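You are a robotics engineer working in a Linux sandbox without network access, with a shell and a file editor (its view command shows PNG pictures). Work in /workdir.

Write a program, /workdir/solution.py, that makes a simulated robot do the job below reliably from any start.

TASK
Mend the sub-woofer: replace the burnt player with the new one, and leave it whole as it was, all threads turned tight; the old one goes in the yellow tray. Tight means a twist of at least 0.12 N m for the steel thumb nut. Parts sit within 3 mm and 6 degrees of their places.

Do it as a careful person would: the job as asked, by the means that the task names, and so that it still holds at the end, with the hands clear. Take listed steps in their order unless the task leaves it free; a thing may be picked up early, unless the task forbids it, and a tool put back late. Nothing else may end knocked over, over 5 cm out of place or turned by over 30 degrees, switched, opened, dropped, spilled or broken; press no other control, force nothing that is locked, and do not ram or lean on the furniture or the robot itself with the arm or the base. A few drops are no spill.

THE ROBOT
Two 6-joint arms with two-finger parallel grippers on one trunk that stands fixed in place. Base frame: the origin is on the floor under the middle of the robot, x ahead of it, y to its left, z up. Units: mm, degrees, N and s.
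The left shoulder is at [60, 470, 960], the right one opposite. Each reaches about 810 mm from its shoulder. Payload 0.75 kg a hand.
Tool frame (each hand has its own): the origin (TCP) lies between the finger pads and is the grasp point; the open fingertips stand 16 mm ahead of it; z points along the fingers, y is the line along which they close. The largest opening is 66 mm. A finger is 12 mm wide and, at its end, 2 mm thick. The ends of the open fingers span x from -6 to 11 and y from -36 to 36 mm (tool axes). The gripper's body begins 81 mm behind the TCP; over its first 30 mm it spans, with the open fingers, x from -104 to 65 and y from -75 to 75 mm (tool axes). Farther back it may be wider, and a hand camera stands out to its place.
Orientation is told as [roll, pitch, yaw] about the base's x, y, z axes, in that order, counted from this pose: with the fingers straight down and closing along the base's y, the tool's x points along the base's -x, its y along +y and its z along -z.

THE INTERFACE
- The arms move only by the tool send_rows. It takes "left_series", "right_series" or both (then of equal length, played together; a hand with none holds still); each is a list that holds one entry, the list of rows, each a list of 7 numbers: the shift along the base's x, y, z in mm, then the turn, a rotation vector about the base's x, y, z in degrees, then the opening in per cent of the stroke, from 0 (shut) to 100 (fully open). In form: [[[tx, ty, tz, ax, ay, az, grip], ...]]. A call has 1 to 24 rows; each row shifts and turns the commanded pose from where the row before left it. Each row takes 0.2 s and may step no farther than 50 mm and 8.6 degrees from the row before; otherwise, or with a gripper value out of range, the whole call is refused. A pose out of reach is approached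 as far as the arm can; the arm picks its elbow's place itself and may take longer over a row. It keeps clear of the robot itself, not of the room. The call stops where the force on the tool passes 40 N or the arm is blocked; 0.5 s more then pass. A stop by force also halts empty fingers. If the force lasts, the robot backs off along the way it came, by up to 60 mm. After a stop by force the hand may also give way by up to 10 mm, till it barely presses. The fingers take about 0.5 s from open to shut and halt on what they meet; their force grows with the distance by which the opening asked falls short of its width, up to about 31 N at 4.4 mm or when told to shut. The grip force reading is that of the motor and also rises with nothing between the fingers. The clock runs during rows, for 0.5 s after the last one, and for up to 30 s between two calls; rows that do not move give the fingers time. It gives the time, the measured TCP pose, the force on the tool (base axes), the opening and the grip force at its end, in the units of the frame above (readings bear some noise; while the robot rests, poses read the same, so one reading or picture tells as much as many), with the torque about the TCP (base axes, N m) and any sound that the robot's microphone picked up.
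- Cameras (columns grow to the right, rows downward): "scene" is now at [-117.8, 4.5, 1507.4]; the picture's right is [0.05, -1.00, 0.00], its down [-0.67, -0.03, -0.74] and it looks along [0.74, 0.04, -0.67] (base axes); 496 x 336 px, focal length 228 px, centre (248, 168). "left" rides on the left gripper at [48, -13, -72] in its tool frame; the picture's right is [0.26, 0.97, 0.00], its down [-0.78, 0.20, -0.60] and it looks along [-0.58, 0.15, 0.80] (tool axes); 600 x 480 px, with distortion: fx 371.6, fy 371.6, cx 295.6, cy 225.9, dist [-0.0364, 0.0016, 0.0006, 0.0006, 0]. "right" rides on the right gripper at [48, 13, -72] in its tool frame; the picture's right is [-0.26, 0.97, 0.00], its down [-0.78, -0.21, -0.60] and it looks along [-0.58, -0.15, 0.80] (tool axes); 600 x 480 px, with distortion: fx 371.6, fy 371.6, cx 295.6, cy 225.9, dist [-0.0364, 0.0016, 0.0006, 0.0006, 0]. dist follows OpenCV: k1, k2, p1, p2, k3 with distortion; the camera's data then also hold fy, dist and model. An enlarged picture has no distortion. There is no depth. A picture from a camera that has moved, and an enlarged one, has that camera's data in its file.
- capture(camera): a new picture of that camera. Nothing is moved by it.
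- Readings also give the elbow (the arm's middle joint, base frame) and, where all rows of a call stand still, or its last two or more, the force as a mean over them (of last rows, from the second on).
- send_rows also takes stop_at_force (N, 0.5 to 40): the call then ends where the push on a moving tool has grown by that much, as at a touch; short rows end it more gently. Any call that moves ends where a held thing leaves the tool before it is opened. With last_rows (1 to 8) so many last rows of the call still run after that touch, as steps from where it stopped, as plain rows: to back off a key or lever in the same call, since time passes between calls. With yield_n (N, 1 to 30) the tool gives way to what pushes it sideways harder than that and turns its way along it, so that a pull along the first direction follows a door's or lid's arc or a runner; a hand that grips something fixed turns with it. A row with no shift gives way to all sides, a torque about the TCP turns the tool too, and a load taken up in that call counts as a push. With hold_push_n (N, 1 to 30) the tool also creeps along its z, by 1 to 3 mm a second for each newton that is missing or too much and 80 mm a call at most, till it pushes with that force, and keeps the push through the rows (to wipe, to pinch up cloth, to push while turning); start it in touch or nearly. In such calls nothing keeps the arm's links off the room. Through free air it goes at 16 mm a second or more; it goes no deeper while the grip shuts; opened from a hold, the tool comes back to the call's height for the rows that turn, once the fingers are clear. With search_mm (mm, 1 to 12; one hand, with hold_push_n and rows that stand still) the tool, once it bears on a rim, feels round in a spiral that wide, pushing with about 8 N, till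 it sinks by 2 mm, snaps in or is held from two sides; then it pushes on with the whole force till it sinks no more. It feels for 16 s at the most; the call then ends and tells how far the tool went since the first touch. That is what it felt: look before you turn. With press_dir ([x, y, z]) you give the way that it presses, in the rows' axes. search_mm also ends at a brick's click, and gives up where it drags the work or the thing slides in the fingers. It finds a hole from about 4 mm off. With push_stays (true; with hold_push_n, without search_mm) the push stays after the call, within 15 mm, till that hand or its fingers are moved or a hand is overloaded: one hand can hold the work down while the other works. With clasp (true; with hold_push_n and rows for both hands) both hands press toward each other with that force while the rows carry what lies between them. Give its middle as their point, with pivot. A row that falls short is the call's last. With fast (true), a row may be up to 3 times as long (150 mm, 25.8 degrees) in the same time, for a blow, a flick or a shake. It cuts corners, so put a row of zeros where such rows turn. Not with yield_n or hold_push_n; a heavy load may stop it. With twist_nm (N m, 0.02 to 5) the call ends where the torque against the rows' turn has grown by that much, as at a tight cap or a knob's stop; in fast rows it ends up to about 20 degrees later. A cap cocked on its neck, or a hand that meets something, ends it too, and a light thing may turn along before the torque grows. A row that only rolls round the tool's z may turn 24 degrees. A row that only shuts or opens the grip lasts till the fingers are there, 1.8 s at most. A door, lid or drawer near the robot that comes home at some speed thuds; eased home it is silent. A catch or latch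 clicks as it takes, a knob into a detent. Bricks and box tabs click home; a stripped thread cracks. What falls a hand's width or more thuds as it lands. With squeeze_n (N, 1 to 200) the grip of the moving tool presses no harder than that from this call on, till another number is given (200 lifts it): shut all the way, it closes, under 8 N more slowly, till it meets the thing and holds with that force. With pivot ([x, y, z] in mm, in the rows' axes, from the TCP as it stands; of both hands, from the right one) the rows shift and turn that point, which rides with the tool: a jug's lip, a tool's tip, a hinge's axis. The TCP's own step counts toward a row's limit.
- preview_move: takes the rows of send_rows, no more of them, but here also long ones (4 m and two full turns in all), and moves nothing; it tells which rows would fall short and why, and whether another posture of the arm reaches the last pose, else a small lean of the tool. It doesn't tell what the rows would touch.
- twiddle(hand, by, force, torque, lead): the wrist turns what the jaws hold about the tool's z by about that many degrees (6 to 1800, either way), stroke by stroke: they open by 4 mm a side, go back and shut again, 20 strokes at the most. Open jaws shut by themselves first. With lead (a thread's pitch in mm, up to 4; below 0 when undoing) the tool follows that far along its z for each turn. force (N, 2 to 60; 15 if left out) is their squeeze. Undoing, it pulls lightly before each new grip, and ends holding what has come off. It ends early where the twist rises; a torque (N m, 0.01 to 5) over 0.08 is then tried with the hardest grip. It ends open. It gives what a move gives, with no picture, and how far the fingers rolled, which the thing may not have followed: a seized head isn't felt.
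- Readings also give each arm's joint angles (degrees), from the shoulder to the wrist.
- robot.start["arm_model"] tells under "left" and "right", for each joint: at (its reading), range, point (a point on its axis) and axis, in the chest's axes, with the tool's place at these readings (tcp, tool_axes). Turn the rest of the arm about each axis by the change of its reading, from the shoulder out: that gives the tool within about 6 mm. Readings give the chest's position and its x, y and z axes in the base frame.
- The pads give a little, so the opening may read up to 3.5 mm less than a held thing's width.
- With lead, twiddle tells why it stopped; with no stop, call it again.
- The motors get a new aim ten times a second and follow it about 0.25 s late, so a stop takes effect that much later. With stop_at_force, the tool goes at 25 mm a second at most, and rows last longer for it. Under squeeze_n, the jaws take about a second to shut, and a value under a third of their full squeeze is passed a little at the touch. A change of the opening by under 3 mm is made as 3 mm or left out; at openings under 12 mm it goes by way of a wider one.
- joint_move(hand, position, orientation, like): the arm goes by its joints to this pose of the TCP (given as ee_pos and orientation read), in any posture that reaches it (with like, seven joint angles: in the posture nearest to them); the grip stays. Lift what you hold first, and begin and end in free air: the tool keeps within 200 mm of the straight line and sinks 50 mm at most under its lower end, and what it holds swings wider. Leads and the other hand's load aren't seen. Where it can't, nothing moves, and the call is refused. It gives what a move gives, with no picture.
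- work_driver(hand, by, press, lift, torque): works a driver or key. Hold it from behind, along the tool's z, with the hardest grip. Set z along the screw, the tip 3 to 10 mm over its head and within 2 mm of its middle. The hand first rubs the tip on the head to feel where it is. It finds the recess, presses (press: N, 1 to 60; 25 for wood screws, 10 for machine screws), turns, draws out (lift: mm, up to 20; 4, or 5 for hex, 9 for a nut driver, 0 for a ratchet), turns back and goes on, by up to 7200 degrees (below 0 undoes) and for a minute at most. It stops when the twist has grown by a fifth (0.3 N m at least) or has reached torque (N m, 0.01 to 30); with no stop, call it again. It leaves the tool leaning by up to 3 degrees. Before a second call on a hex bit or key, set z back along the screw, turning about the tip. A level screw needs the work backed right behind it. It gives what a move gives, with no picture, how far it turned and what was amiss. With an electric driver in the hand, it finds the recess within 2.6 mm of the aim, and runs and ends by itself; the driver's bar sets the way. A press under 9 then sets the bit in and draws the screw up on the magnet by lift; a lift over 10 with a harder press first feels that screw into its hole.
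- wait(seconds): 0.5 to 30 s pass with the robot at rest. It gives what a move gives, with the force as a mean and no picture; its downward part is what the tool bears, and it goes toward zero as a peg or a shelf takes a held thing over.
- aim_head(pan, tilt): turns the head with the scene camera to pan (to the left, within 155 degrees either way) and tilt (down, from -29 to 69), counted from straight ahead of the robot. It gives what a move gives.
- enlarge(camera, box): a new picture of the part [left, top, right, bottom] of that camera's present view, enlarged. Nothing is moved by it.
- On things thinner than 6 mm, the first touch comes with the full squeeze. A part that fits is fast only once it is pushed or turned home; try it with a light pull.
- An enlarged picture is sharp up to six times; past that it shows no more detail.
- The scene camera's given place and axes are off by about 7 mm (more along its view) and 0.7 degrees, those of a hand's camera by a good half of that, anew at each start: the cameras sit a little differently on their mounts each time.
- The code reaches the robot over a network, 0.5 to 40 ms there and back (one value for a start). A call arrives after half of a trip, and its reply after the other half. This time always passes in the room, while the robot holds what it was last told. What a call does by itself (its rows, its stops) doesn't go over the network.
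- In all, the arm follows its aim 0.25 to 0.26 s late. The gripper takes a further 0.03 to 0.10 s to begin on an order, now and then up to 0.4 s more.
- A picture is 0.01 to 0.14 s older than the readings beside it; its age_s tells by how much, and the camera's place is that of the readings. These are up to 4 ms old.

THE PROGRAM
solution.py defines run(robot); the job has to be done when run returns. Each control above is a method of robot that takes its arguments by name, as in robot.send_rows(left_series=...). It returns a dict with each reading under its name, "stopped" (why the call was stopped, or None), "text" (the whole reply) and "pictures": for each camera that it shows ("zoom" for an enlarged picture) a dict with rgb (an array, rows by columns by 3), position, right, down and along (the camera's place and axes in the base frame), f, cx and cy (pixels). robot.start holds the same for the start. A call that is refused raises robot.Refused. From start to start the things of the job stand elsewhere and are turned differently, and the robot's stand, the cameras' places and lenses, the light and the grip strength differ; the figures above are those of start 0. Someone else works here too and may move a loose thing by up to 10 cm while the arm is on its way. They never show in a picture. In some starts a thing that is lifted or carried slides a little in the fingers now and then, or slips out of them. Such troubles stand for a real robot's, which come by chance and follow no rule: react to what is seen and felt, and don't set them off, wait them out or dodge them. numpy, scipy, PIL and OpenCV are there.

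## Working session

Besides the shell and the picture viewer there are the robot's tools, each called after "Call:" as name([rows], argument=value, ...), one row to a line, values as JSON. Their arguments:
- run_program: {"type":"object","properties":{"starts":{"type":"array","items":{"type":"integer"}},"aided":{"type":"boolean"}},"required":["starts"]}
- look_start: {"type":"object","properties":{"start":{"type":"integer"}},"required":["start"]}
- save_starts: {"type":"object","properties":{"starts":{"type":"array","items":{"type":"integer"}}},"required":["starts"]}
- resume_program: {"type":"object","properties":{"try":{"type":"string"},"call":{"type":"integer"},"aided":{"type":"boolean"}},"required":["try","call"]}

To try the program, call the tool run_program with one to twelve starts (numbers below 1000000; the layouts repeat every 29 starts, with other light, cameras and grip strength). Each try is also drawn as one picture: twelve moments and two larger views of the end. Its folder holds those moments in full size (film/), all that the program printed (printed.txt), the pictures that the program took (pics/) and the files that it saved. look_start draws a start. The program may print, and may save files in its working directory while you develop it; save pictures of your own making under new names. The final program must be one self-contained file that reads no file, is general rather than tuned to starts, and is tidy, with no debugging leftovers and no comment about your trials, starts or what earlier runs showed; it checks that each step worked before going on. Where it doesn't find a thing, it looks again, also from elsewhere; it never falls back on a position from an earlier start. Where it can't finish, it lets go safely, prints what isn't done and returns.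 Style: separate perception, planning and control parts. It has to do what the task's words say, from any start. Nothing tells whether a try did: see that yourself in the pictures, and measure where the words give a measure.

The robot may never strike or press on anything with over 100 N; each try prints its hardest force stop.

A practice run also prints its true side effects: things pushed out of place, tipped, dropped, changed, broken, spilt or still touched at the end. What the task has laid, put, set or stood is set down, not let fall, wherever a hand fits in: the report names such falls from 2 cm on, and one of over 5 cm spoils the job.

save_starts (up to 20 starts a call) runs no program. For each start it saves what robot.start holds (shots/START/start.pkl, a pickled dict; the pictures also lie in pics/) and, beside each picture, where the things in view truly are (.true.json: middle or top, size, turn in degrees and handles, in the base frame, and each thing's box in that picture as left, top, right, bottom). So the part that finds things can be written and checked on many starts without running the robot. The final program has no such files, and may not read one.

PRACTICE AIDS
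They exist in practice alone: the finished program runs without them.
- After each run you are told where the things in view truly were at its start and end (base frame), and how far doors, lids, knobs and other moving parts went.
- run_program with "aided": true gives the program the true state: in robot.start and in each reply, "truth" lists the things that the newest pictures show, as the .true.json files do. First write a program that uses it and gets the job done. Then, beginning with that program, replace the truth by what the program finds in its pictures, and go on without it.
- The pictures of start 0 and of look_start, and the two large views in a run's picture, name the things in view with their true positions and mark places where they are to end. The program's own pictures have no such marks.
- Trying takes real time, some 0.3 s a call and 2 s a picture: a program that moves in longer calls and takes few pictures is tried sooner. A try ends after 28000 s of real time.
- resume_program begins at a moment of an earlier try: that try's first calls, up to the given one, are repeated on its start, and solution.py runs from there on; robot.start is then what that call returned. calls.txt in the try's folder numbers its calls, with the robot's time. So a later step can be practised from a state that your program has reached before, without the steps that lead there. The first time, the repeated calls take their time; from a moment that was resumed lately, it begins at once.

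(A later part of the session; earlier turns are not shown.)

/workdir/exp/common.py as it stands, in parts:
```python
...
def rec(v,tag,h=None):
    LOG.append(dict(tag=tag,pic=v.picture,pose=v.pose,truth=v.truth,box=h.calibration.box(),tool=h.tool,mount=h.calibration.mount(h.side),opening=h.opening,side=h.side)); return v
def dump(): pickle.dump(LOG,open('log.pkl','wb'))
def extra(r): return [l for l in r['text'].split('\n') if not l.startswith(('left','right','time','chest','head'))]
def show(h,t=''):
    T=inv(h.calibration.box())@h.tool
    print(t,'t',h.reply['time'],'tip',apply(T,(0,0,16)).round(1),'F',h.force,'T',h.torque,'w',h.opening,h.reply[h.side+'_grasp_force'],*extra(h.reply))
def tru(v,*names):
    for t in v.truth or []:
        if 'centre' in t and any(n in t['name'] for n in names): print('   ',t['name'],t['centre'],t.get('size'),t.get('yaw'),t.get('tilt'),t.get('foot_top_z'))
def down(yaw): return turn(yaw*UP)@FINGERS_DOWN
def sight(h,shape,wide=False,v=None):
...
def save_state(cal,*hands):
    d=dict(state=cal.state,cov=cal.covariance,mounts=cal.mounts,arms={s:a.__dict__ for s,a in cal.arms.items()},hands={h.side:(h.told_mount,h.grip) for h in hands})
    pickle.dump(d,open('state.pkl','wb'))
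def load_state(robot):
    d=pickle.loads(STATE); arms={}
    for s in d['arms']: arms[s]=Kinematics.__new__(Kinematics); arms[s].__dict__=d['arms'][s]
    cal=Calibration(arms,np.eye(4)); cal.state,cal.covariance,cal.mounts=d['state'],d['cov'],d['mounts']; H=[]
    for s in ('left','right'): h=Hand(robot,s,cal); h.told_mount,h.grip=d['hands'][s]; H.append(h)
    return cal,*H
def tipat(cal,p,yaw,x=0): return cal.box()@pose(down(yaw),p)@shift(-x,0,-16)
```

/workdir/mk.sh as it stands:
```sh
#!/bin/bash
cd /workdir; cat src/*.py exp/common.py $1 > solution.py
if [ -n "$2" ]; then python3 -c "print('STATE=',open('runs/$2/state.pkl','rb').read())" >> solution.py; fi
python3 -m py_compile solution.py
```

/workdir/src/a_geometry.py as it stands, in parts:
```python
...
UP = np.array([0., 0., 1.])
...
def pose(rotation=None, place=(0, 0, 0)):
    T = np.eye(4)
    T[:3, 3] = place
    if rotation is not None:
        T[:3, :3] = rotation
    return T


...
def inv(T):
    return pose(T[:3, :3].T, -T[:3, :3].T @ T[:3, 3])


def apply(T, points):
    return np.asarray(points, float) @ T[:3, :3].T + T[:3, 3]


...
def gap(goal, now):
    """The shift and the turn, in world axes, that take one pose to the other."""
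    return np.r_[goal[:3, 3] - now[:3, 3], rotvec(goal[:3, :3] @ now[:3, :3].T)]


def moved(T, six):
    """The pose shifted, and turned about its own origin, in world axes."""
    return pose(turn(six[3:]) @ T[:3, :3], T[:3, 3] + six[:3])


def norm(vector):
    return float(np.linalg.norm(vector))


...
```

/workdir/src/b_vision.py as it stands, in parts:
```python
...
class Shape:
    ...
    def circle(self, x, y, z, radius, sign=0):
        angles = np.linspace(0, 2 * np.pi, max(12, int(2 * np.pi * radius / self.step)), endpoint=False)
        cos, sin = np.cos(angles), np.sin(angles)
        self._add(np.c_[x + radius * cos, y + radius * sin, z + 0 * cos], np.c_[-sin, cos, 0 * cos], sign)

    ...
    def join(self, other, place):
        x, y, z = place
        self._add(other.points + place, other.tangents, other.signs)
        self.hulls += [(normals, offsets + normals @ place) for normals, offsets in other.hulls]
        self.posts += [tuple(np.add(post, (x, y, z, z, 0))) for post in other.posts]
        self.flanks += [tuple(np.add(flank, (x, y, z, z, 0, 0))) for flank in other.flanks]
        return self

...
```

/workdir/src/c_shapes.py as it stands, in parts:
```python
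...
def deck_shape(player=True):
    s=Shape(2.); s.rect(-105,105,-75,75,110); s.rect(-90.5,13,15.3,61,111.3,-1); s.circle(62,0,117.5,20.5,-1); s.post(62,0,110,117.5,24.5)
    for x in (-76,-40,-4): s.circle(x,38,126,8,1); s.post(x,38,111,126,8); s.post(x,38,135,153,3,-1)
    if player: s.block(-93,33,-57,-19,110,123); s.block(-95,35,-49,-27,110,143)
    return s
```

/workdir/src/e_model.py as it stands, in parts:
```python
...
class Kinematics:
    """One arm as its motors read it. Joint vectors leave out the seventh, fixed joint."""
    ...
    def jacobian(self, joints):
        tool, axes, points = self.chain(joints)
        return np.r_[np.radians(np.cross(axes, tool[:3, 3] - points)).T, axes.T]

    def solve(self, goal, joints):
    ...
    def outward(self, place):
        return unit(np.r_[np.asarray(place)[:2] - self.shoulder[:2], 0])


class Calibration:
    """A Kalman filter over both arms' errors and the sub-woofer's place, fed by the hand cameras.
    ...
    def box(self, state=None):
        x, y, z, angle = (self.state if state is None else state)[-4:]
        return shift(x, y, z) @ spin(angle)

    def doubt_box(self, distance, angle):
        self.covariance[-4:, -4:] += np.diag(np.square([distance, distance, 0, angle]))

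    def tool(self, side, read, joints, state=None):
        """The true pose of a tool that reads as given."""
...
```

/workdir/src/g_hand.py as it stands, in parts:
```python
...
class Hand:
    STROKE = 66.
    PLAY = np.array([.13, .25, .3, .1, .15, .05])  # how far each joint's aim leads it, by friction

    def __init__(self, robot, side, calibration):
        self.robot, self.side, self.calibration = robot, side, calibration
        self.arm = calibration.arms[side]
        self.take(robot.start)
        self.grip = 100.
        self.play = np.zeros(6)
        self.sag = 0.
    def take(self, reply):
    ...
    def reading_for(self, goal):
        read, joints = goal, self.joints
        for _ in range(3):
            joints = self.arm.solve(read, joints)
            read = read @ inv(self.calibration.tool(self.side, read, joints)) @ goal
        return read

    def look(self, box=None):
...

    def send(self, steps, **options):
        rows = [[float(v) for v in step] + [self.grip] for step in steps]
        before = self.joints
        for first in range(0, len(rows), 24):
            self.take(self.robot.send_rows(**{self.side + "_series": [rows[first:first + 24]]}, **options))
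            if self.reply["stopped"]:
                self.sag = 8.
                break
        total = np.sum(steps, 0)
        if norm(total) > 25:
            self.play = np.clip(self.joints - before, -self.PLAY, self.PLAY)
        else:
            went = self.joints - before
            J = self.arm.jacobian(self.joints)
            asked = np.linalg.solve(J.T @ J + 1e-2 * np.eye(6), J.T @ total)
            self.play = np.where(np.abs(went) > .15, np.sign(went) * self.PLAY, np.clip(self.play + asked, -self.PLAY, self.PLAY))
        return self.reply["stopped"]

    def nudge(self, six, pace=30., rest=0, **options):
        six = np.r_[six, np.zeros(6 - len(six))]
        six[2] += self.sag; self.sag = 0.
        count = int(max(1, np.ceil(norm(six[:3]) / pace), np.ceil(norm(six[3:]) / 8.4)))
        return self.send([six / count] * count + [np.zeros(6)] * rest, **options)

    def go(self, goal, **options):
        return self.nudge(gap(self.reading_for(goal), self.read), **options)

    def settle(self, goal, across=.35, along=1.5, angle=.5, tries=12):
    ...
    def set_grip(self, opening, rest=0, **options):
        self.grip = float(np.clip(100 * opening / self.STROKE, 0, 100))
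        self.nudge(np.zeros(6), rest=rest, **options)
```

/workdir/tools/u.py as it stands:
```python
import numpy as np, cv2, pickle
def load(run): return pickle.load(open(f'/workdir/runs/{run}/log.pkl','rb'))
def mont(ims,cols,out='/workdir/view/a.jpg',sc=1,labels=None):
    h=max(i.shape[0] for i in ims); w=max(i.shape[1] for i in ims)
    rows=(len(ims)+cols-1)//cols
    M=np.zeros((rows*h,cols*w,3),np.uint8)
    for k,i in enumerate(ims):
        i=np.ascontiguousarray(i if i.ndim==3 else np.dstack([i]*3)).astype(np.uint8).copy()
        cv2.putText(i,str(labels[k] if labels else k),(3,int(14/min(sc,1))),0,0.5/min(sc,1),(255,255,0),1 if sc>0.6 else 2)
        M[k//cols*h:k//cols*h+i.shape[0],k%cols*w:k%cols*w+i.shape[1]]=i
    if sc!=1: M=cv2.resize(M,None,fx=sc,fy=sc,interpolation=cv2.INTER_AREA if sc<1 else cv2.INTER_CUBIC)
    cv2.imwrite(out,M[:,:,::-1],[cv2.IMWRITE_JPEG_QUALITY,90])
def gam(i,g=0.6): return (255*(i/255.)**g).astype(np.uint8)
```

```bash
cd /workdir
cat > exp/e8.py <<'E'
def rows(h,rs,**k):
    z=h.read[:3,2]
    h.take(h.robot.send_rows(**{h.side+'_series':[[[0.,0.,float(dz),*map(float,-a*z),float(g)] for dz,a,g in rs]]},**k)); h.grip=float(rs[-1][2])
def run(robot):
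    cal,L,R=load_state(robot)
    cal.doubt_box(6,2); D=deck_shape()
    sight(L,D,True)
    for i,x in enumerate((-83,23)):
        L.grip=42.
        L.go(tipat(cal,(x,-38,200),-28,1)); L.go(tipat(cal,(x,-38,160),-28,1),rest=2); cal.doubt_box(2,1); sight(L,D)
        L.settle(tipat(cal,(x,-38,142),-28,1),1,2); L.settle(tipat(cal,(x,-38,131),-28,1),.5,1); v=rec(L.look(),'pre',L); show(L,'pre')
        for k in range(50):
            rows(L,[(0,0,0),(0,19,0),(0,19,0),(0,19,0)])
            if k%3==2:
                z0=L.tool[2,3]; f0=L.force[2]; L.nudge([0,0,8],pace=4); dz=L.tool[2,3]-z0
                v=rec(L.look(),'tw',L); t=[t for t in v.truth if 'nut' in t['name']]; t=min(t,key=lambda t:abs(t['centre'][0]-388-x)+abs(t['centre'][1]-117))
                print(k,apply(inv(cal.box())@L.tool,(0,0,16)).round(1),'dz %.1f'%dz,f0,L.force[2],L.opening,t['centre'],t['yaw'],t['tilt'],*extra(L.reply))
                if t['centre'][2]>876 and dz>3: break
                L.nudge([0,0,-8],pace=4)
            rows(L,[(0,0,42),(0,-19,42),(0,-19,42),(0,-19,42)])
        for k in range(3): L.nudge([0,0,10],pace=4); show(L,'up')
        v=rec(L.look(),'held',L); rec(L.look([200,60,400,220]),'heldz',L); tru(v,'nut','small')
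        p=(-150+45*i,140)
        L.go(tipat(cal,(x,-38,200),0,2));L.go(tipat(cal,(-150+45*i,240,200),-90,2)); L.go(tipat(cal,(-150+45*i,240,25),-90,2))
        L.nudge([0,0,-30],pace=2,stop_at_force=5); show(L,'down'); L.sag=0; L.set_grip(36); L.nudge([0,0,40],pace=8); rec(L.look(),'laid',L); L.nudge([0,0,160])
    save_state(cal,L,R); dump()
E
./mk.sh exp/e8.py 011_start3
```

```text
(no output)
```

Call:
resume_program(try="011_start3", call=175, aided=true)

```text
start 3: the program ran to its end; ended at 583 s after 328 calls; force stops 0; side effects: none; picture: runs/013_start3/film.png
truly, at the start (base frame, mm): new player middle [504.0, 4.0, 756.0], turned -113.0 degrees; clamp frame middle [365.0, 112.0, 861.0], turned -90.0 degrees; sub-woofer face panel middle [395.0, 150.0, 870.0], turned -90.0 degrees; black control knob middle [319.0, 188.0, 890.0], turned -90.0 degrees; black control knob middle [355.0, 188.0, 890.0], turned -90.0 degrees; black control knob middle [391.0, 188.0, 890.0], turned -90.0 degrees; burnt player middle [365.0, 112.0, 866.0], turned -90.0 degrees; yellow tray top [325.0, -16.0, 744.0], turned -100.0 degrees; small sub-woofer middle [395.0, 150.0, 817.0], turned -90.0 degrees; yellow tray middle [325.0, -16.0, 751.0], turned -100.0 degrees; rear right speaker middle [475.0, 525.0, 792.0], turned -90.0 degrees; sub-woofer leaflet middle [702.0, 342.0, 873.0], turned -89.0 degrees; front right speaker middle [475.0, 620.0, 792.0], turned -90.0 degrees
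truly, at the end (base frame, mm): new player middle [504.0, 4.0, 756.0], turned -113.0 degrees; clamp frame middle [356.0, 116.0, 861.0], turned -90.0 degrees; steel thumb nut middle [303.0, 115.0, 871.0], turned -63.0 degrees; steel thumb nut middle [267.0, 388.0, 746.0], turned 135.0 degrees; sub-woofer face panel middle [468.0, 338.0, 760.0], turned -76.0 degrees; black control knob middle [276.0, 341.0, 747.0], turned 179.0 degrees; black control knob middle [314.0, 343.0, 747.0], turned 180.0 degrees; black control knob middle [347.0, 343.0, 747.0], turned 163.0 degrees; burnt player middle [355.0, 116.0, 866.0], turned -89.0 degrees; yellow tray top [325.0, -16.0, 744.0], turned -100.0 degrees; rear right speaker middle [475.0, 525.0, 792.0], turned -90.0 degrees; small sub-woofer middle [386.0, 154.0, 817.0], turned -89.0 degrees; front right speaker middle [475.0, 620.0, 792.0], turned -90.0 degrees; yellow audio lead middle [282.0, 703.0, 742.0]; red audio lead middle [355.0, 715.0, 743.0]; test player middle [475.0, 733.0, 777.0], turned -90.0 degrees
0 tip [-85.3 -32.3 151.2] F [-4.2  5.2 -1.7] T [-0.14 -0.16 -0.03] w 28.1 0.1
up t 388.1 tip [-85.5 -32.1 157. ] F [-2.2  2.9 -2.9] T [-0.18 -0.14  0.  ] w 28.1 0.0
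up t 389.2 tip [-85.4 -32.1 163.8] F [-0.5  0.5 -3.8] T [-0.13 -0.16 -0.01] w 28.1 0.1
    steel thumb nut [306.0, 115.0, 871.0] [21.0, 21.0, 12.0] -62.0 0 [865.0, 877.0]
    steel thumb nut [412.0, 117.0, 871.0] [21.0, 21.0, 12.0] -88.0 0 [865.0, 877.0]
    small sub-woofer [388.0, 155.0, 817.0] [150.0, 210.0, 154.0] -88.0 0 [740.0, 894.0]
down t 398.7 tip [-152.3  239.1   57.7] F [0.9 0.7 3.5] T [0.07 0.16 0.04] w 28.1 0.1
pre t 414.6 tip [ 22.9 -38.4 130.3] F [-6.9  7.  -0.2] T [ 0.   -0.15 -0.02] w 28.1 0.1
2 [ 22.8 -39.  130.5] dz 0.3 1.0 -9.7 19.4 [411.0, 117.0, 871.0] 71.0 0
5 [ 21.5 -40.6 131.6] dz 0.1 0.3 -9.0 19.7 [411.0, 115.0, 872.0] -110.0 0
8 [ 21.1 -41.  131. ] dz 0.1 0.0 -9.8 19.7 [411.0, 115.0, 872.0] 70.0 0
11 [ 20.3 -39.9 131.4] dz 0.3 -0.1 -9.9 20.0 [410.0, 116.0, 872.0] -110.0 0
14 [ 20.5 -39.5 131.6] dz 0.4 -0.3 -7.6 20.3 [409.0, 116.0, 873.0] 73.0 0
17 [ 21.  -39.4 131.9] dz 0.3 -0.5 -8.6 20.3 [409.0, 116.0, 873.0] -106.0 0
20 [ 20.2 -39.8 132.7] dz 0.3 0.0 -7.2 20.6 [409.0, 116.0, 874.0] 73.0 0
23 [ 20.8 -39.5 132.7] dz 0.3 -0.4 -9.1 20.6 [409.0, 116.0, 874.0] -107.0 0
26 [ 19.4 -39.5 133.2] dz 0.2 0.9 -8.8 20.6 [409.0, 116.0, 874.0] 71.0 0
29 [ 19.8 -39.3 133.5] dz 0.1 -0.2 -9.6 20.9 [409.0, 116.0, 875.0] -109.0 0
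32 [ 19.5 -39.6 133.9] dz 0.1 0.1 -9.9 20.9 [409.0, 116.0, 875.0] 71.0 0
35 [ 18.7 -39.9 134.2] dz 0.1 2.3 -8.8 20.9 [409.0, 116.0, 876.0] -110.0 0
38 [ 18.3 -41.3 136.5] dz 2.4 4.1 -4.1 19.4 [408.0, 114.0, 879.0] 69.0 21
41 [ 17.8 -40.8 139.9] dz 5.7 -0.2 -1.5 19.4 [408.0, 115.0, 883.0] -112.0 22
up t 566.7 tip [ 18.7 -37.6 147.9] F [-7.1  7.8 -2.8] T [-0.19 -0.08 -0.06] w 19.4 31.0
up t 567.8 tip [ 19.1 -38.  159.5] F [-8.9  9.8 -1.3] T [-0.17 -0.06  0.  ] w 19.4 31.0
up t 568.9 tip [ 19.7 -38.7 171.4] F [-1.1  1.4  1.2] T [-0.05  0.06  0.  ] w 19.4 30.5
    steel thumb nut [303.0, 115.0, 871.0] [21.0, 21.0, 12.0] -63.0 0 [865.0, 877.0]
    steel thumb nut [410.0, 118.0, 914.0] [21.0, 21.0, 12.0] -111.0 23 [903.0, 924.0]
    small sub-woofer [386.0, 154.0, 817.0] [150.0, 210.0, 154.0] -89.0 0 [740.0, 894.0]
down t 578.6 tip [-106.4  240.7    3.7] F [-0.4  0.5 -0.6] T [-0.1  -0.18  0.05] w 19.4 30.2 stopped in row 15 (left hand): the force on the tool changed by as much as was asked; the commanded pose now lies on the row's line, as far along as the tool got
```

```bash
cd /workdir; D=$(ls runs | tail -1); echo $D; head -c -1900 runs/$D/printed.txt | cut -c1-270; tail -1 runs/$D/calls.txt
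```

```text
013_start3
pre t 203.4 tip [-82.8 -38.  130.5] F [ 4.7 -7.7 -1.7] T [ 0.19  0.1  -0.05] w 27.8 0.0
2 [-81.7 -35.3 142.1] dz 4.0 0.0 -2.2 0.0 [305.0, 118.0, 871.0] 6.0 0
5 [-82.9 -33.5 139.8] dz 0.2 2.0 -2.9 0.0 [305.0, 118.0, 871.0] 6.0 0
8 [-81.5 -34.8 142.7] dz 4.0 0.0 -1.8 0.0 [305.0, 118.0, 871.0] 6.0 0
11 [-82.3 -33.5 140.9] dz 2.2 0.1 -2.2 0.0 [305.0, 118.0, 871.0] 6.0 0
14 [-82.5 -34.4 144.5] dz 4.4 0.6 -1.1 0.0 [305.0, 118.0, 871.0] 8.0 0
17 [-82.1 -33.7 144.1] dz 4.0 0.4 -1.6 0.0 [305.0, 118.0, 871.0] 9.0 0
20 [-82.2 -33.6 143.5] dz 3.1 -0.2 -2.3 0.0 [306.0, 115.0, 871.0] 10.0 0
23 [-82.8 -33.3 144.4] dz 3.9 -0.4 -1.6 0.0 [306.0, 115.0, 871.0] 3.0 0
26 [-82.5 -33.1 143.7] dz 2.4 -0.2 -2.5 0.0 [306.0, 115.0, 871.0] 0.0 0
29 [-82.9 -32.5 145.3] dz 4.2 -0.3 -1.9 0.0 [306.0, 115.0, 871.0] -20.0 0
32 [-83.2 -32.9 145. ] dz 4.0 0.2 -2.0 0.0 [306.0, 115.0, 871.0] -36.0 0
35 [-83.1 -33.5 146.6] dz 5.3 -0.5 -0.9 0.0 [306.0, 115.0, 871.0] -42.0 0
38 [-83.7 -31.6 144.4] dz 2.3 -0.2 -2.2 0.0 [306.0, 115.0, 871.0] -42.0 0
41 [-84.1 -31.1 145.2] dz 2.5 -0.4 -1.3 0.0 [306.0, 115.0, 871.0] -57.0 0
44 [-83.4 -31.9 147.6] dz 4.1 0.4 -1.1 0.0 [306.0, 115.0, 871.0] -63.0 0
47 [-83.7 -31.6 145.7] dz 1.8 0.7 -1.8 0.0 [306.0, 115.0, 871.0] -62.0 0
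up t 387.0 tip [-85.3 -32.3 151.2] F [-4.2  5.2 -1.7] T [-0.14 -0.16 -0.03] w 28.1 0.1
up t 388.1 tip [-85.5 -32.1 157. ] F [-2.2  2.9 -2.9] T [-0.18 -0.14  0.  ] w 28.1 0.0
up t 389.2 tip [-85.4 -32.1 163.8] F [-0.5  0.5 -3.8] T [-0.13 -0.16 -0.01] w 28.1 0.1
    steel thumb nut [306.0, 115.0, 871.0] [21.0, 21.0, 12.0] -62.0 0 [865.0, 877.0]
    steel thumb nut [412.0, 117.0, 871.0] [21.0, 21.0, 12.0] -88.0 0 [865.0, 877.0]
    small sub-woofer [388.0, 155.0, 817.0] [150.0, 210.0, 154.0] -88.0 0 [740.0, 894.0]
down t 398.7 tip [-152.3  239.1   57.7] F [0.9 0.7 3.5] T [0.07 0.16 0.04] w 28.1 0.1
pre t 
503 582.8 s send_rows
```

```bash
cd /workdir
cat > exp/e9.py <<'E'
def run(robot):
    cal=Calibration({s:Kinematics(robot.start,s) for s in ('left','right')},np.eye(4)); D=[]; rng=np.random.default_rng(0)
    for s,sg,p in (('left',1,(330,190,1000)),('right',-1,(400,-90,1000))):
        h=Hand(robot,s,cal); C=h.read.copy()
        def mv(six,tag,**k):
            nonlocal C
            six=np.r_[six,np.zeros(6-len(six))]; h.nudge(six,rest=3,**k); C=moved(C,six)
            q=h.arm.solve(h.read,h.joints); J=h.arm.jacobian(q)
            D.append(dict(s=s,tag=tag,q=q,qr=h.joints,qc=h.arm.solve(C,q),tau=-(np.degrees(J[:3]).T@h.force/1000+J[3:].T@h.torque),p=h.read[:3,3],c=C[:3,3],F=h.force))
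        if s=='left':
            Hand(robot,'right',cal).go(pose(down(0),(230,-350,1080))); print(robot.preview_move(left_series=[[[0,0,1,0,0,0,100]]])['text'])
        mv(gap(pose(down(0),p),C),'go'); o=h.arm.outward(p); t=np.cross(UP,o)
        for k in range(3): h.grip=50.+30*(k%2); mv([0,0,0],'grip')
        for k in range(3): mv(np.r_[0,0,0,h.read[:3,2]*8*(-1)**k],'roll')
        for k in range(4): mv(t*.01,'tiny')
        for d,n in ((t,'t'),(o,'r'),(UP*2,'z')):
            for k in range(12): mv(d*(1 if k<6 else -1),n)
        for k in range(20): mv(np.r_[rng.normal(0,8,3),rng.normal(0,1,3)],'rand',pace=5)
        mv(gap(pose(down(0),(230,350*sg,1080)),C),'home')
    pickle.dump(D,open('log.pkl','wb'))
E
./mk.sh exp/e9.py
cat > /tmp/h.py <<'E'
exec(open('/workdir/tools/v.py').read())
import matplotlib; matplotlib.use('Agg'); import matplotlib.pyplot as plt
E
python3 /tmp/h.py
```

```text
Traceback (most recent call last):
  File "/tmp/h.py", line 2, in <module>
    import matplotlib; matplotlib.use('Agg'); import matplotlib.pyplot as plt
    ^^^^^^^^^^^^^^^^^
ModuleNotFoundError: No module named 'matplotlib'
```

Call:
run_program(starts=[3,12,16], aided=true)

```text
start 3: the program ran to its end; ended at 205 s after 138 calls; force stops 0; side effects: none; picture: runs/014_start3/film.png
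truly, at the start (base frame, mm): new player middle [504.0, 4.0, 756.0], turned -113.0 degrees; clamp frame middle [365.0, 112.0, 861.0], turned -90.0 degrees; sub-woofer face panel middle [395.0, 150.0, 870.0], turned -90.0 degrees; black control knob middle [319.0, 188.0, 890.0], turned -90.0 degrees; black control knob middle [355.0, 188.0, 890.0], turned -90.0 degrees; black control knob middle [391.0, 188.0, 890.0], turned -90.0 degrees; burnt player middle [365.0, 112.0, 866.0], turned -90.0 degrees; yellow tray top [325.0, -16.0, 744.0], turned -100.0 degrees; small sub-woofer middle [395.0, 150.0, 817.0], turned -90.0 degrees; yellow tray middle [325.0, -16.0, 751.0], turned -100.0 degrees; rear right speaker middle [475.0, 525.0, 792.0], turned -90.0 degrees; sub-woofer leaflet middle [702.0, 342.0, 873.0], turned -89.0 degrees; front right speaker middle [475.0, 620.0, 792.0], turned -90.0 degrees
truly, at the end (base frame, mm): new player middle [504.0, 4.0, 756.0], turned -113.0 degrees; clamp frame middle [365.0, 112.0, 861.0], turned -90.0 degrees; sub-woofer face panel middle [395.0, 150.0, 870.0], turned -90.0 degrees; black control knob middle [319.0, 188.0, 890.0], turned -90.0 degrees; black control knob middle [355.0, 188.0, 890.0], turned -90.0 degrees; black control knob middle [391.0, 188.0, 890.0], turned -90.0 degrees; burnt player middle [365.0, 112.0, 866.0], turned -90.0 degrees; yellow tray top [325.0, -16.0, 744.0], turned -100.0 degrees; small sub-woofer middle [395.0, 150.0, 817.0], turned -90.0 degrees; rear right speaker middle [475.0, 525.0, 792.0], turned -90.0 degrees
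every row is in reach

start 12: the program ran to its end; ended at 204 s after 138 calls; force stops 0; side effects: none; picture: runs/014_start12/film.png
truly, at the start (base frame, mm): new player middle [308.0, 212.0, 756.0], turned 142.0 degrees; clamp frame middle [365.0, 12.0, 861.0], turned -90.0 degrees; sub-woofer face panel middle [395.0, 50.0, 870.0], turned -90.0 degrees; black control knob middle [319.0, 88.0, 890.0], turned -90.0 degrees; black control knob middle [355.0, 88.0, 890.0], turned -90.0 degrees; black control knob middle [391.0, 88.0, 890.0], turned -90.0 degrees; burnt player middle [365.0, 12.0, 866.0], turned -90.0 degrees; yellow tray top [373.0, -155.0, 744.0], turned -142.0 degrees; yellow tray middle [373.0, -155.0, 751.0], turned -142.0 degrees; small sub-woofer middle [395.0, 50.0, 817.0], turned -90.0 degrees
truly, at the end (base frame, mm): new player middle [308.0, 212.0, 756.0], turned 142.0 degrees; clamp frame middle [365.0, 12.0, 861.0], turned -90.0 degrees; sub-woofer face panel middle [395.0, 50.0, 870.0], turned -90.0 degrees; black control knob middle [319.0, 88.0, 890.0], turned -90.0 degrees; black control knob middle [355.0, 88.0, 890.0], turned -90.0 degrees; black control knob middle [391.0, 88.0, 890.0], turned -90.0 degrees; burnt player middle [365.0, 12.0, 866.0], turned -90.0 degrees; yellow tray top [373.0, -155.0, 744.0], turned -142.0 degrees; rear right speaker middle [475.0, 425.0, 792.0], turned -90.0 degrees; front right speaker middle [475.0, 520.0, 792.0], turned -90.0 degrees; yellow audio lead middle [283.0, 602.0, 742.0]; red audio lead middle [355.0, 615.0, 743.0]; small sub-woofer middle [395.0, 50.0, 817.0], turned -90.0 degrees
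every row is in reach

start 16: the program ran to its end; ended at 209 s after 138 calls; force stops 0; side effects: none; picture: runs/014_start16/film.png
truly, at the start (base frame, mm): new player middle [442.0, -141.0, 756.0], turned -19.0 degrees; sub-woofer face panel middle [445.0, 50.0, 870.0], turned -90.0 degrees; black control knob middle [369.0, 88.0, 890.0], turned -90.0 degrees; black control knob middle [405.0, 88.0, 890.0], turned -90.0 degrees; black control knob middle [441.0, 88.0, 890.0], turned -90.0 degrees; burnt player middle [415.0, 12.0, 866.0], turned -90.0 degrees; yellow tray top [304.0, -154.0, 744.0], turned -79.0 degrees; small sub-woofer middle [445.0, 50.0, 817.0], turned -90.0 degrees; yellow tray middle [304.0, -154.0, 751.0], turned -79.0 degrees; sub-woofer leaflet middle [703.0, 163.0, 873.0], turned -85.0 degrees; rear right speaker middle [525.0, 425.0, 792.0], turned -90.0 degrees
truly, at the end (base frame, mm): new player middle [442.0, -141.0, 756.0], turned -19.0 degrees; sub-woofer face panel middle [445.0, 50.0, 870.0], turned -90.0 degrees; black control knob middle [369.0, 88.0, 890.0], turned -90.0 degrees; black control knob middle [405.0, 88.0, 890.0], turned -90.0 degrees; black control knob middle [441.0, 88.0, 890.0], turned -90.0 degrees; burnt player middle [415.0, 12.0, 866.0], turned -90.0 degrees; yellow tray top [304.0, -154.0, 744.0], turned -79.0 degrees; rear right speaker middle [525.0, 425.0, 792.0], turned -90.0 degrees; yellow audio lead middle [333.0, 602.0, 742.0]
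every row is in reach
```

```bash
cd /workdir; cat > /tmp/h.py <<'E'
exec(open('/workdir/tools/v.py').read())
ims=[]
for st in (3,12,16):
  for s in ('left','right'):
    D=[d for d in load(f'014_start{st}') if d['s']==s and d['tag']!='home']; g=lambda k:np.array([d[k] for d in D]); e=g('qc')-g('q'); tau=g('tau'); dq=np.diff(g('q'),axis=0,prepend=g('q')[:1]); o=[]
    for j in range(6):
        k,b=np.polyfit(e[:,j],tau[:,j],1); P,N=dq[:,j]>.4,dq[:,j]<-.4
        o.append('k%.2f r%.2f e±%.2f(%.2f) t%.2f±%.2f'%(k,np.corrcoef(e[:,j],tau[:,j])[0,1],(e[P,j].mean()-e[N,j].mean())/2,e[P,j].std(),(tau[P,j].mean()+tau[N,j].mean())/2,(tau[P,j].mean()-tau[N,j].mean())/2))
        if st==3 and j<3:
            im=np.full((300,520,3),255,np.uint8); n=47
            for v,c in ((g('qc')[:n,j]-g('qc')[0,j],(0,0,255)),(g('q')[:n,j]-g('qc')[0,j]+e[:,j].mean(),(255,0,0)),(tau[:n,j]/np.abs(tau[:,j]).max()*.5,(0,160,0))):
                pts=np.c_[np.arange(n)*11+5,150-v*110].astype(int); cv2.polylines(im,[pts],False,c,1,cv2.LINE_AA); [cv2.circle(im,tuple(p),2,c,-1) for p in pts]
            ims.append(im)
    print(st,s[0],' | '.join(o[:5]))
mont(ims,3)
E
python3 /tmp/h.py
```

```text
3 l k0.19 r0.13 e±0.14(0.10) t0.04±-0.00 | k0.60 r0.48 e±0.61(0.00) t-0.50±-0.19 | k3.47 r0.78 e±0.35(0.13) t0.38±1.70 | k0.02 r0.02 e±0.14(0.14) t0.01±0.06 | k-0.26 r-0.06 e±0.21(0.16) t0.69±-0.44
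3 r k-0.01 r-0.17 e±0.37(1.61) t0.08±0.07 | k0.02 r0.16 e±0.27(3.37) t-0.16±-0.00 | k-0.00 r-0.01 e±0.08(3.44) t0.21±1.64 | k-0.01 r-0.05 e±-0.35(1.09) t0.07±0.07 | k0.00 r0.01 e±-0.64(3.11) t0.38±-0.19
12 l k0.42 r0.36 e±0.16(0.09) t0.01±0.07 | k0.52 r0.36 e±0.51(0.00) t-0.19±0.05 | k3.48 r0.86 e±0.36(0.19) t0.16±1.66 | k-0.01 r-0.02 e±0.17(0.14) t0.04±-0.02 | k-1.31 r-0.38 e±0.19(0.17) t0.38±-0.56
12 r k0.01 r0.13 e±0.38(1.97) t-0.07±0.10 | k0.01 r0.04 e±1.04(1.67) t-0.08±-0.12 | k-0.05 r-0.12 e±2.18(3.22) t0.10±1.75 | k-0.01 r-0.03 e±0.13(0.43) t-0.00±0.04 | k0.07 r0.20 e±-0.08(2.66) t0.66±-0.18
16 l k0.19 r0.18 e±0.19(0.07) t-0.02±0.09 | k0.07 r0.04 e±0.60(0.00) t-0.36±-0.18 | k4.15 r0.88 e±0.44(0.16) t0.19±1.99 | k0.08 r0.10 e±0.15(0.14) t-0.04±0.09 | k-1.14 r-0.23 e±0.19(0.20) t0.64±-0.55
16 r k0.01 r0.13 e±0.21(1.57) t-0.00±0.06 | k0.03 r0.11 e±1.12(1.59) t0.00±-0.14 | k-0.03 r-0.08 e±1.38(2.80) t0.14±1.73 | k0.01 r0.04 e±0.12(0.19) t0.06±0.06 | k0.03 r0.08 e±-0.41(2.74) t0.61±-0.13
```

View /workdir/view/a.jpg

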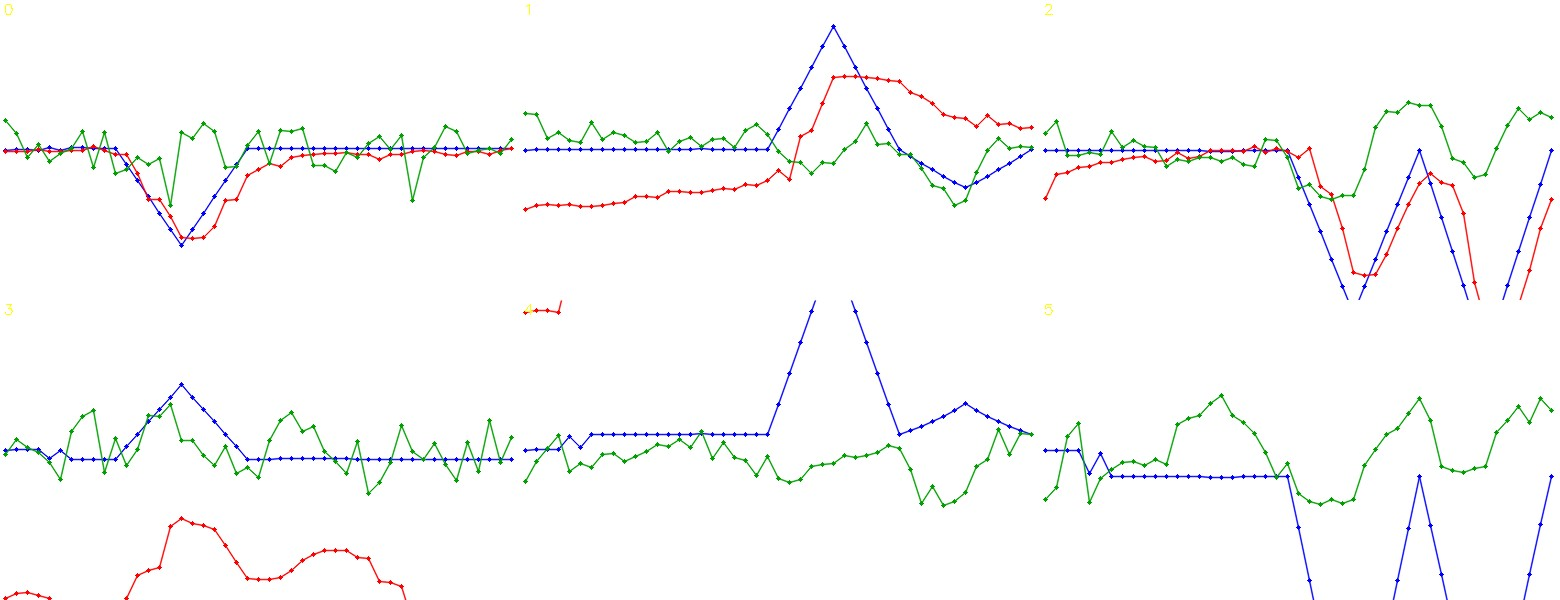

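```bash
cd /workdir; python3 -c "
exec(open('/workdir/tools/v.py').read())
L=load('013_start3'); print([(i,l['tag'],l['opening']) for i,l in enumerate(L) if i<2 or i>18])
mont([gam(L[i]['pic']['rgb'][70:270,170:430],.6) for i in (0,1,20,21,27,32,33,35)],4,sc=1.5)
"
```

```text
[(0, 'pre', 27.8), (1, 'tw', 0.0), (19, 'laid', 36.0), (20, 'pre', 28.1), (21, 'tw', 19.4), (22, 'tw', 19.7), (23, 'tw', 19.7), (24, 'tw', 20.0), (25, 'tw', 20.3), (26, 'tw', 20.3), (27, 'tw', 20.6), (28, 'tw', 20.6), (29, 'tw', 20.6), (30, 'tw', 20.9), (31, 'tw', 20.9), (32, 'tw', 20.9), (33, 'tw', 19.4), (34, 'tw', 19.4), (35, 'held', 19.4), (36, 'heldz', 19.4), (37, 'laid', 36.5)]
```

View /workdir/view/a.jpg

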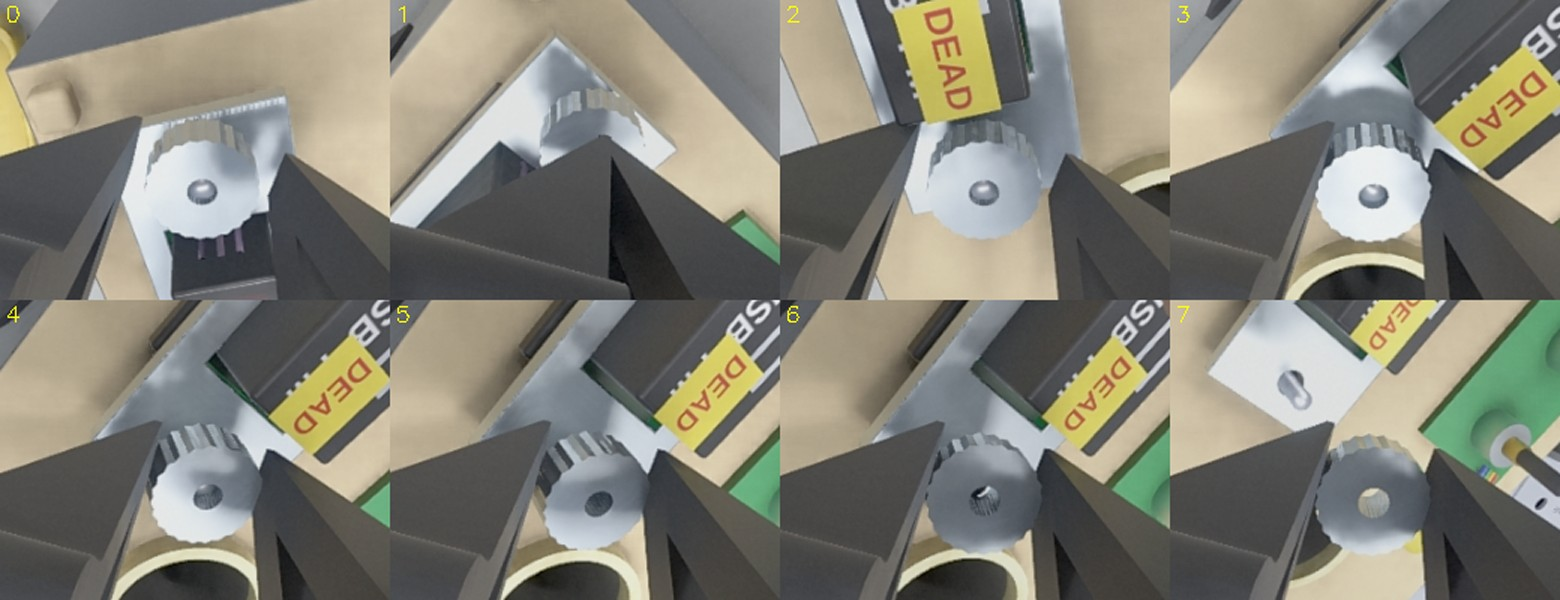

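```bash
cd /workdir
python3 - <<'E'
s=open('/workdir/src/g_hand.py').read()
i=s.index('    def send(')
s=s[:i]+'''    def send(self, steps, grips=None, **options):
        grips = [self.grip] * len(steps) if grips is None else grips
        rows = [[float(v) for v in step] + [float(grip)] for step, grip in zip(steps, grips)]
        for first in range(0, len(rows), 24):
            self.take(self.robot.send_rows(**{self.side + "_series": [rows[first:first + 24]]}, **options))
            if self.reply["stopped"]:
                print('STOPPED', self.reply["stopped"])
                break
        self.grip = grips[-1]
        return self.reply["stopped"]

    def lead(self, joints, six):
        """How far the aim has to run ahead of the tool to overcome the joints' friction."""
        J = self.arm.jacobian(joints)
        wanted = np.linalg.solve(J.T @ J + 1e-2 * np.eye(6), J.T @ six)
        return J @ (self.PLAY * np.sign(wanted) * np.clip(np.abs(wanted) / (.3 * self.PLAY), 0, 1) ** 2)

    def nudge(self, six, pace=30., rest=0, **options):
        six = np.r_[six, np.zeros(6 - len(six))]
        count = int(max(1, np.ceil(norm(six[:3]) / pace), np.ceil(norm(six[3:]) / 7.5)))
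        steps = [six / count for _ in range(count)]
        steps[0] += self.lead(self.joints, six)
        end = self.arm.solve(moved(self.read, six), self.joints)
        return self.send(steps + [np.zeros(6)] * 2 + [-self.lead(end, six)] + [np.zeros(6)] * rest, **options)

    def go(self, goal, **options):
        return self.nudge(gap(self.reading_for(goal), self.read), **options)

    def settle(self, goal, across=.35, along=1.5, angle=.5, tries=12):
        for n in range(tries):
            error = gap(goal, self.tool)
            if VERB: print('   settle', n, error.round(1))
            if norm(error[:2]) < across and abs(error[2]) < along and norm(error[3:]) < angle:
                return True
            if abs(error[2]) < along * .5:
                error[2] = 0
            self.nudge(error, pace=5)
        return False

    def set_grip(self, opening, rest=0, **options):
        self.grip = float(np.clip(100 * opening / self.STROKE, 0, 100))
        self.send([np.zeros(6)] * (1 + rest), **options)


'''
s=s.replace("[.13, .25, .3, .1, .15, .05]","[.11, .38, .28, .1, .14, .05]")
open('/workdir/src/g_hand.py','w').write(s)
E
cat >> exp/common.py <<'E'
def stroke(h,a,op=41,test=False):
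    z=np.r_[0,0,0,-h.read[:3,2]*a/2]; o=np.zeros(6)
    h.send([o,-z,-z,o,z,z],[op,op,op,0,0,0])
def lower(h,step=2,force=7,most=15,verbose=False):
    z0=h.tool[2,3]; f=[]
    for k in range(most):
        h.send([np.r_[0,0,-step,0,0,0]+(h.lead(h.joints,np.r_[0,0,-10,0,0,0]) if k==0 else 0)]); f.append((round(float(h.tool[2,3]-z0),1),float(h.force[2]),*extra(h.reply)))
        if h.force[2]>force: break
    if verbose: print('lower',f)
def park(h,cal,p,yaw,z):
    h.go(tipat(cal,(*p,200),yaw,2)); h.go(tipat(cal,(*p,z+20),yaw,2)); h.settle(tipat(cal,(*p,z+5),yaw,2),1,2); lower(h,verbose=True); show(h,'down')
    h.set_grip(h.opening+14); h.nudge([0,0,50],pace=8,rest=1); rec(h.look(),'laid',h); rec(h.look([200,60,400,220]),'laidz',h); h.nudge([0,0,150])
E
cat > exp/e10.py <<'E'
def run(robot):
    global VERB
    cal,L,R=load_state(robot)
    cal.doubt_box(6,2); D=deck_shape()
    sight(L,D,True)
    for i,x in enumerate((-83,23)):
        L.grip=41.
        L.go(tipat(cal,(x,-38,200),22,1)); L.go(tipat(cal,(x,-38,160),22,1),rest=2); cal.doubt_box(2,1); sight(L,D)
        VERB=i==0; L.settle(tipat(cal,(x,-38,142),22,1),1,2); L.settle(tipat(cal,(x,-38,130),22,1),.4,1); VERB=False; L.set_grip(0)
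        for k in range(70):
            stroke(L,44)
            if k%8==7 or k>44 and k%2:
                z0=L.tool[2,3]; f0=L.force[2]; L.send([np.r_[0,0,4,0,0,0]]*2); dz=L.tool[2,3]-z0
                v=rec(L.look(),'tw',L); t=[t for t in v.truth if 'nut' in t['name']]; t=min(t,key=lambda t:abs(t['centre'][0]-388-x)+abs(t['centre'][1]-117))
                print(k,apply(inv(cal.box())@L.tool,(0,0,16)).round(1),'dz %.1f'%dz,f0,L.force[2],L.opening,t['centre'],t['yaw'],t['tilt'],*extra(L.reply))
                if k>40 and dz>2.5: break
                L.send([np.r_[0,0,-3.7,0,0,0]]*2)
        L.nudge([0,0,30],pace=4); show(L,'up')
        v=rec(L.look(),'held',L); rec(L.look([200,60,400,220]),'heldz',L)
        L.nudge([0,0,40]); park(L,cal,(-150+45*i,240),-90,5)
    L.grip=75.
    L.go(tipat(cal,(-30,-38,200),0,2)); L.go(tipat(cal,(-30,-38,160),0,2),rest=2); cal.doubt_box(2,1); rec(sight(L,D),'nonuts',L)
    L.settle(tipat(cal,(-30,-38,130),0,2),1,2); L.settle(tipat(cal,(-30,-38,117),0,2),.5,1); L.set_grip(0); show(L,'frame')
    for k in range(4): L.nudge([0,0,10],pace=3); show(L,'up')
    v=rec(L.look(),'fheld',L); tru(v,'frame','burnt','nut')
    L.nudge([0,0,40]); park(L,cal,(-110,130),0,-1)
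    L.grip=60.
    L.go(tipat(cal,(-30,-38,200),0,2)); L.go(tipat(cal,(-30,-38,160),0,2),rest=2); cal.doubt_box(2,1); rec(sight(L,D),'noframe',L)
    L.settle(tipat(cal,(-30,-38,128),0,2),.5,1); L.set_grip(0); show(L,'player')
    for k in range(3): L.nudge([0,0,10],pace=3); show(L,'up')
    v=rec(L.look(),'pheld',L); tru(v,'frame','burnt','small')
    save_state(cal,L,R); dump()
E
./mk.sh exp/e10.py 011_start3
```

```text
(no output)
```

Call:
resume_program(try="011_start3", call=175, aided=true)

```text
start 3: the program crashed; ended at 480 s after 191 calls; force stops 0; side effects: sub nut is still touched; picture: runs/015_start3/film.png
truly, at the start (base frame, mm): new player middle [504.0, 4.0, 756.0], turned -113.0 degrees; clamp frame middle [365.0, 112.0, 861.0], turned -90.0 degrees; sub-woofer face panel middle [395.0, 150.0, 870.0], turned -90.0 degrees; black control knob middle [319.0, 188.0, 890.0], turned -90.0 degrees; black control knob middle [355.0, 188.0, 890.0], turned -90.0 degrees; black control knob middle [391.0, 188.0, 890.0], turned -90.0 degrees; burnt player middle [365.0, 112.0, 866.0], turned -90.0 degrees; yellow tray top [325.0, -16.0, 744.0], turned -100.0 degrees; small sub-woofer middle [395.0, 150.0, 817.0], turned -90.0 degrees; yellow tray middle [325.0, -16.0, 751.0], turned -100.0 degrees; rear right speaker middle [475.0, 525.0, 792.0], turned -90.0 degrees; sub-woofer leaflet middle [702.0, 342.0, 873.0], turned -89.0 degrees; front right speaker middle [475.0, 620.0, 792.0], turned -90.0 degrees
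truly, at the end (base frame, mm): 
   settle 1 [ 1.1 -1.4 -0.9 -0.1 -0.   0. ]
   settle 2 [ 0.3 -0.6  0.3 -0.1 -0.   0.1]
   settle 0 [  0.3  -0.6 -11.7  -0.1  -0.    0.1]
   settle 1 [-0.3  0.2 -1.2  0.2  0.1  0.2]
   settle 2 [-0.2 -0.1 -0.2  0.  -0.  -0.1]
7 [-83.8 -34.7 130.4] dz 0.3 5.9 -12.4 19.4 [304.0, 119.0, 872.0] -110.0 0
15 [-81.6 -36.  131.9] dz 0.2 7.8 -8.4 19.4 [304.0, 117.0, 872.0] -141.0 0
23 [-82.3 -35.7 131.7] dz 0.1 6.8 -10.4 20.0 [304.0, 117.0, 873.0] -157.0 0
31 [-82.7 -36.  132.6] dz 0.2 6.0 -9.9 19.4 [304.0, 117.0, 874.0] -174.0 0
39 [-81.5 -35.8 133.3] dz 0.2 7.5 -7.9 19.7 [304.0, 117.0, 875.0] 168.0 0
45 [-82.7 -36.2 133.6] dz 0.2 7.8 -10.1 19.4 [304.0, 117.0, 875.0] 66.0 0
47 [-82.6 -36.  133.8] dz 0.2 7.5 -10.6 19.7 [304.0, 117.0, 875.0] 153.0 0
49 [-83.1 -36.1 133.8] dz 0.2 6.5 -12.3 19.7 [304.0, 117.0, 876.0] -121.0 0
51 [-82.3 -35.4 136. ] dz 2.0 7.1 -3.2 19.7 [304.0, 117.0, 877.0] -35.0 1
53 [-82.4 -35.7 135.7] dz 0.8 6.8 -3.3 19.7 [304.0, 117.0, 876.0] 52.0 1
55 [-82.1 -36.5 137.3] dz 1.3 6.2 -3.8 19.7 [304.0, 117.0, 877.0] 140.0 1
57 [-81.7 -35.5 136.9] dz 0.3 4.5 -4.4 19.7 [304.0, 117.0, 876.0] -135.0 1
59 [-82.2 -35.7 138.6] dz 1.4 7.1 -4.7 19.4 [304.0, 117.0, 877.0] -48.0 1
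61 [-82.1 -36.  139.7] dz 1.6 5.3 -2.5 19.4 [304.0, 117.0, 877.0] 39.0 1
63 [-82.7 -35.9 138.5] dz 0.3 7.6 -4.6 19.4 [304.0, 117.0, 876.0] 126.0 1
65 [-82.8 -36.4 140.4] dz 1.2 5.2 -4.1 19.4 [304.0, 117.0, 877.0] -147.0 1
67 [-82.3 -36.6 141.9] dz 2.7 4.6 -3.7 19.7 [305.0, 117.0, 878.0] -62.0 1
up t 401.8 tip [-80.7 -40.2 172. ] F [ 3.8 -6.2 -1.4] T [-0.02  0.   -0.02] w 19.7 30.9
lower [(-0.1, 1.4), (-0.1, 3.2), (-0.1, 2.1), (-0.1, 3.3), (-0.2, 1.7), (-0.2, 2.2), (-0.2, 1.0), (-1.5, 2.9), (-1.5, 2.3), (-1.6, 3.6), (-1.6, 2.7), (-3.4, 3.2), (-4.1, 3.0), (-4.4, 3.8), (-4.4, 2.2)]
down t 428.8 tip [-149.8  238.8   41.5] F [-0.6 -0.5  2.2] T [0.06 0.2  0.03] w 19.7 31.1
Traceback (most recent call last):
  File "solution.py", line 670, in run
    v=rec(L.look(),'tw',L); t=[t for t in v.truth if 'nut' in t['name']]; t=min(t,key=lambda t:abs(t['centre'][0]-388-x)+abs(t['centre'][1]-117))
                                                                            ~~~^^^^^^^^^^^^^^^^^^^^^^^^^^^^^^^^^^^^^^^^^^^^^^^^^^^^^^^^^^^^^^^^^^
ValueError: min() iterable argument is empty
```

```bash
cd /workdir; D=$(ls runs | tail -1); echo $D; head -c -1950 runs/$D/printed.txt | cut -c1-270; tail -1 runs/$D/calls.txt;  python3 -c "
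exec(open('/workdir/tools/v.py').read())
L=load('$D'); d={l['tag']:l for l in L}
mont([gam(d[t]['pic']['rgb'],.8) for t in ('heldz','nonuts','fheld','laid','noframe','pheld')],3,sc=.8)
"
```

```text
015_start3
   settle 0 [  0.6   2.2 -22.4   0.3   0.6  -0.2]
   settle 1 [ 1.1 -1.4 -0.9 -0.1 -0.   0. ]
   settle 2 [ 0.3 -0.6  0.3 -0.1 -0.   0.1]
   settle 0 [  0.3  -0.6 -11.7  -0.1  -0.    0.1]
   settle 1 [-0.3  0.2 -1.2  0.2  0.1  0.2]
   settle 2 [-0.2 -0.1 -0.2  0.  -0.  -0.1]
7 [-83.8 -34.7 130.4] dz 0.3 5.9 -12.4 19.4 [304.0, 119.0, 872.0] -110.0 0
15 [-81.6 -36.  131.9] dz 0.2 7.8 -8.4 19.4 [304.0, 117.0, 872.0] -141.0 0
23 [-82.3 -35.7 131.7] dz 0.1 6.8 -10.4 20.0 [304.0, 117.0, 873.0] -157.0 0
31 [-82.7 -36.  132.6] dz 0.2 6.0 -9.9 19.4 [304.0, 117.0, 874.0] -174.0 0
39 [-81.5 -35.8 133.3] 
366 479.8 s captureTraceback (most recent call last):
  File "<string>", line 3, in <module>
    L=load('015_start3'); d={l['tag']:l for l in L}
  File "/workdir/tools/u.py", line 2, in load
    def load(run): return pickle.load(open(f'/workdir/runs/{run}/log.pkl','rb'))
                                      ~~~~^^^^^^^^^^^^^^^^^^^^^^^^^^^^^^^^^^^^^
FileNotFoundError: [Errno 2] No such file or directory: '/workdir/runs/015_start3/log.pkl'
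```

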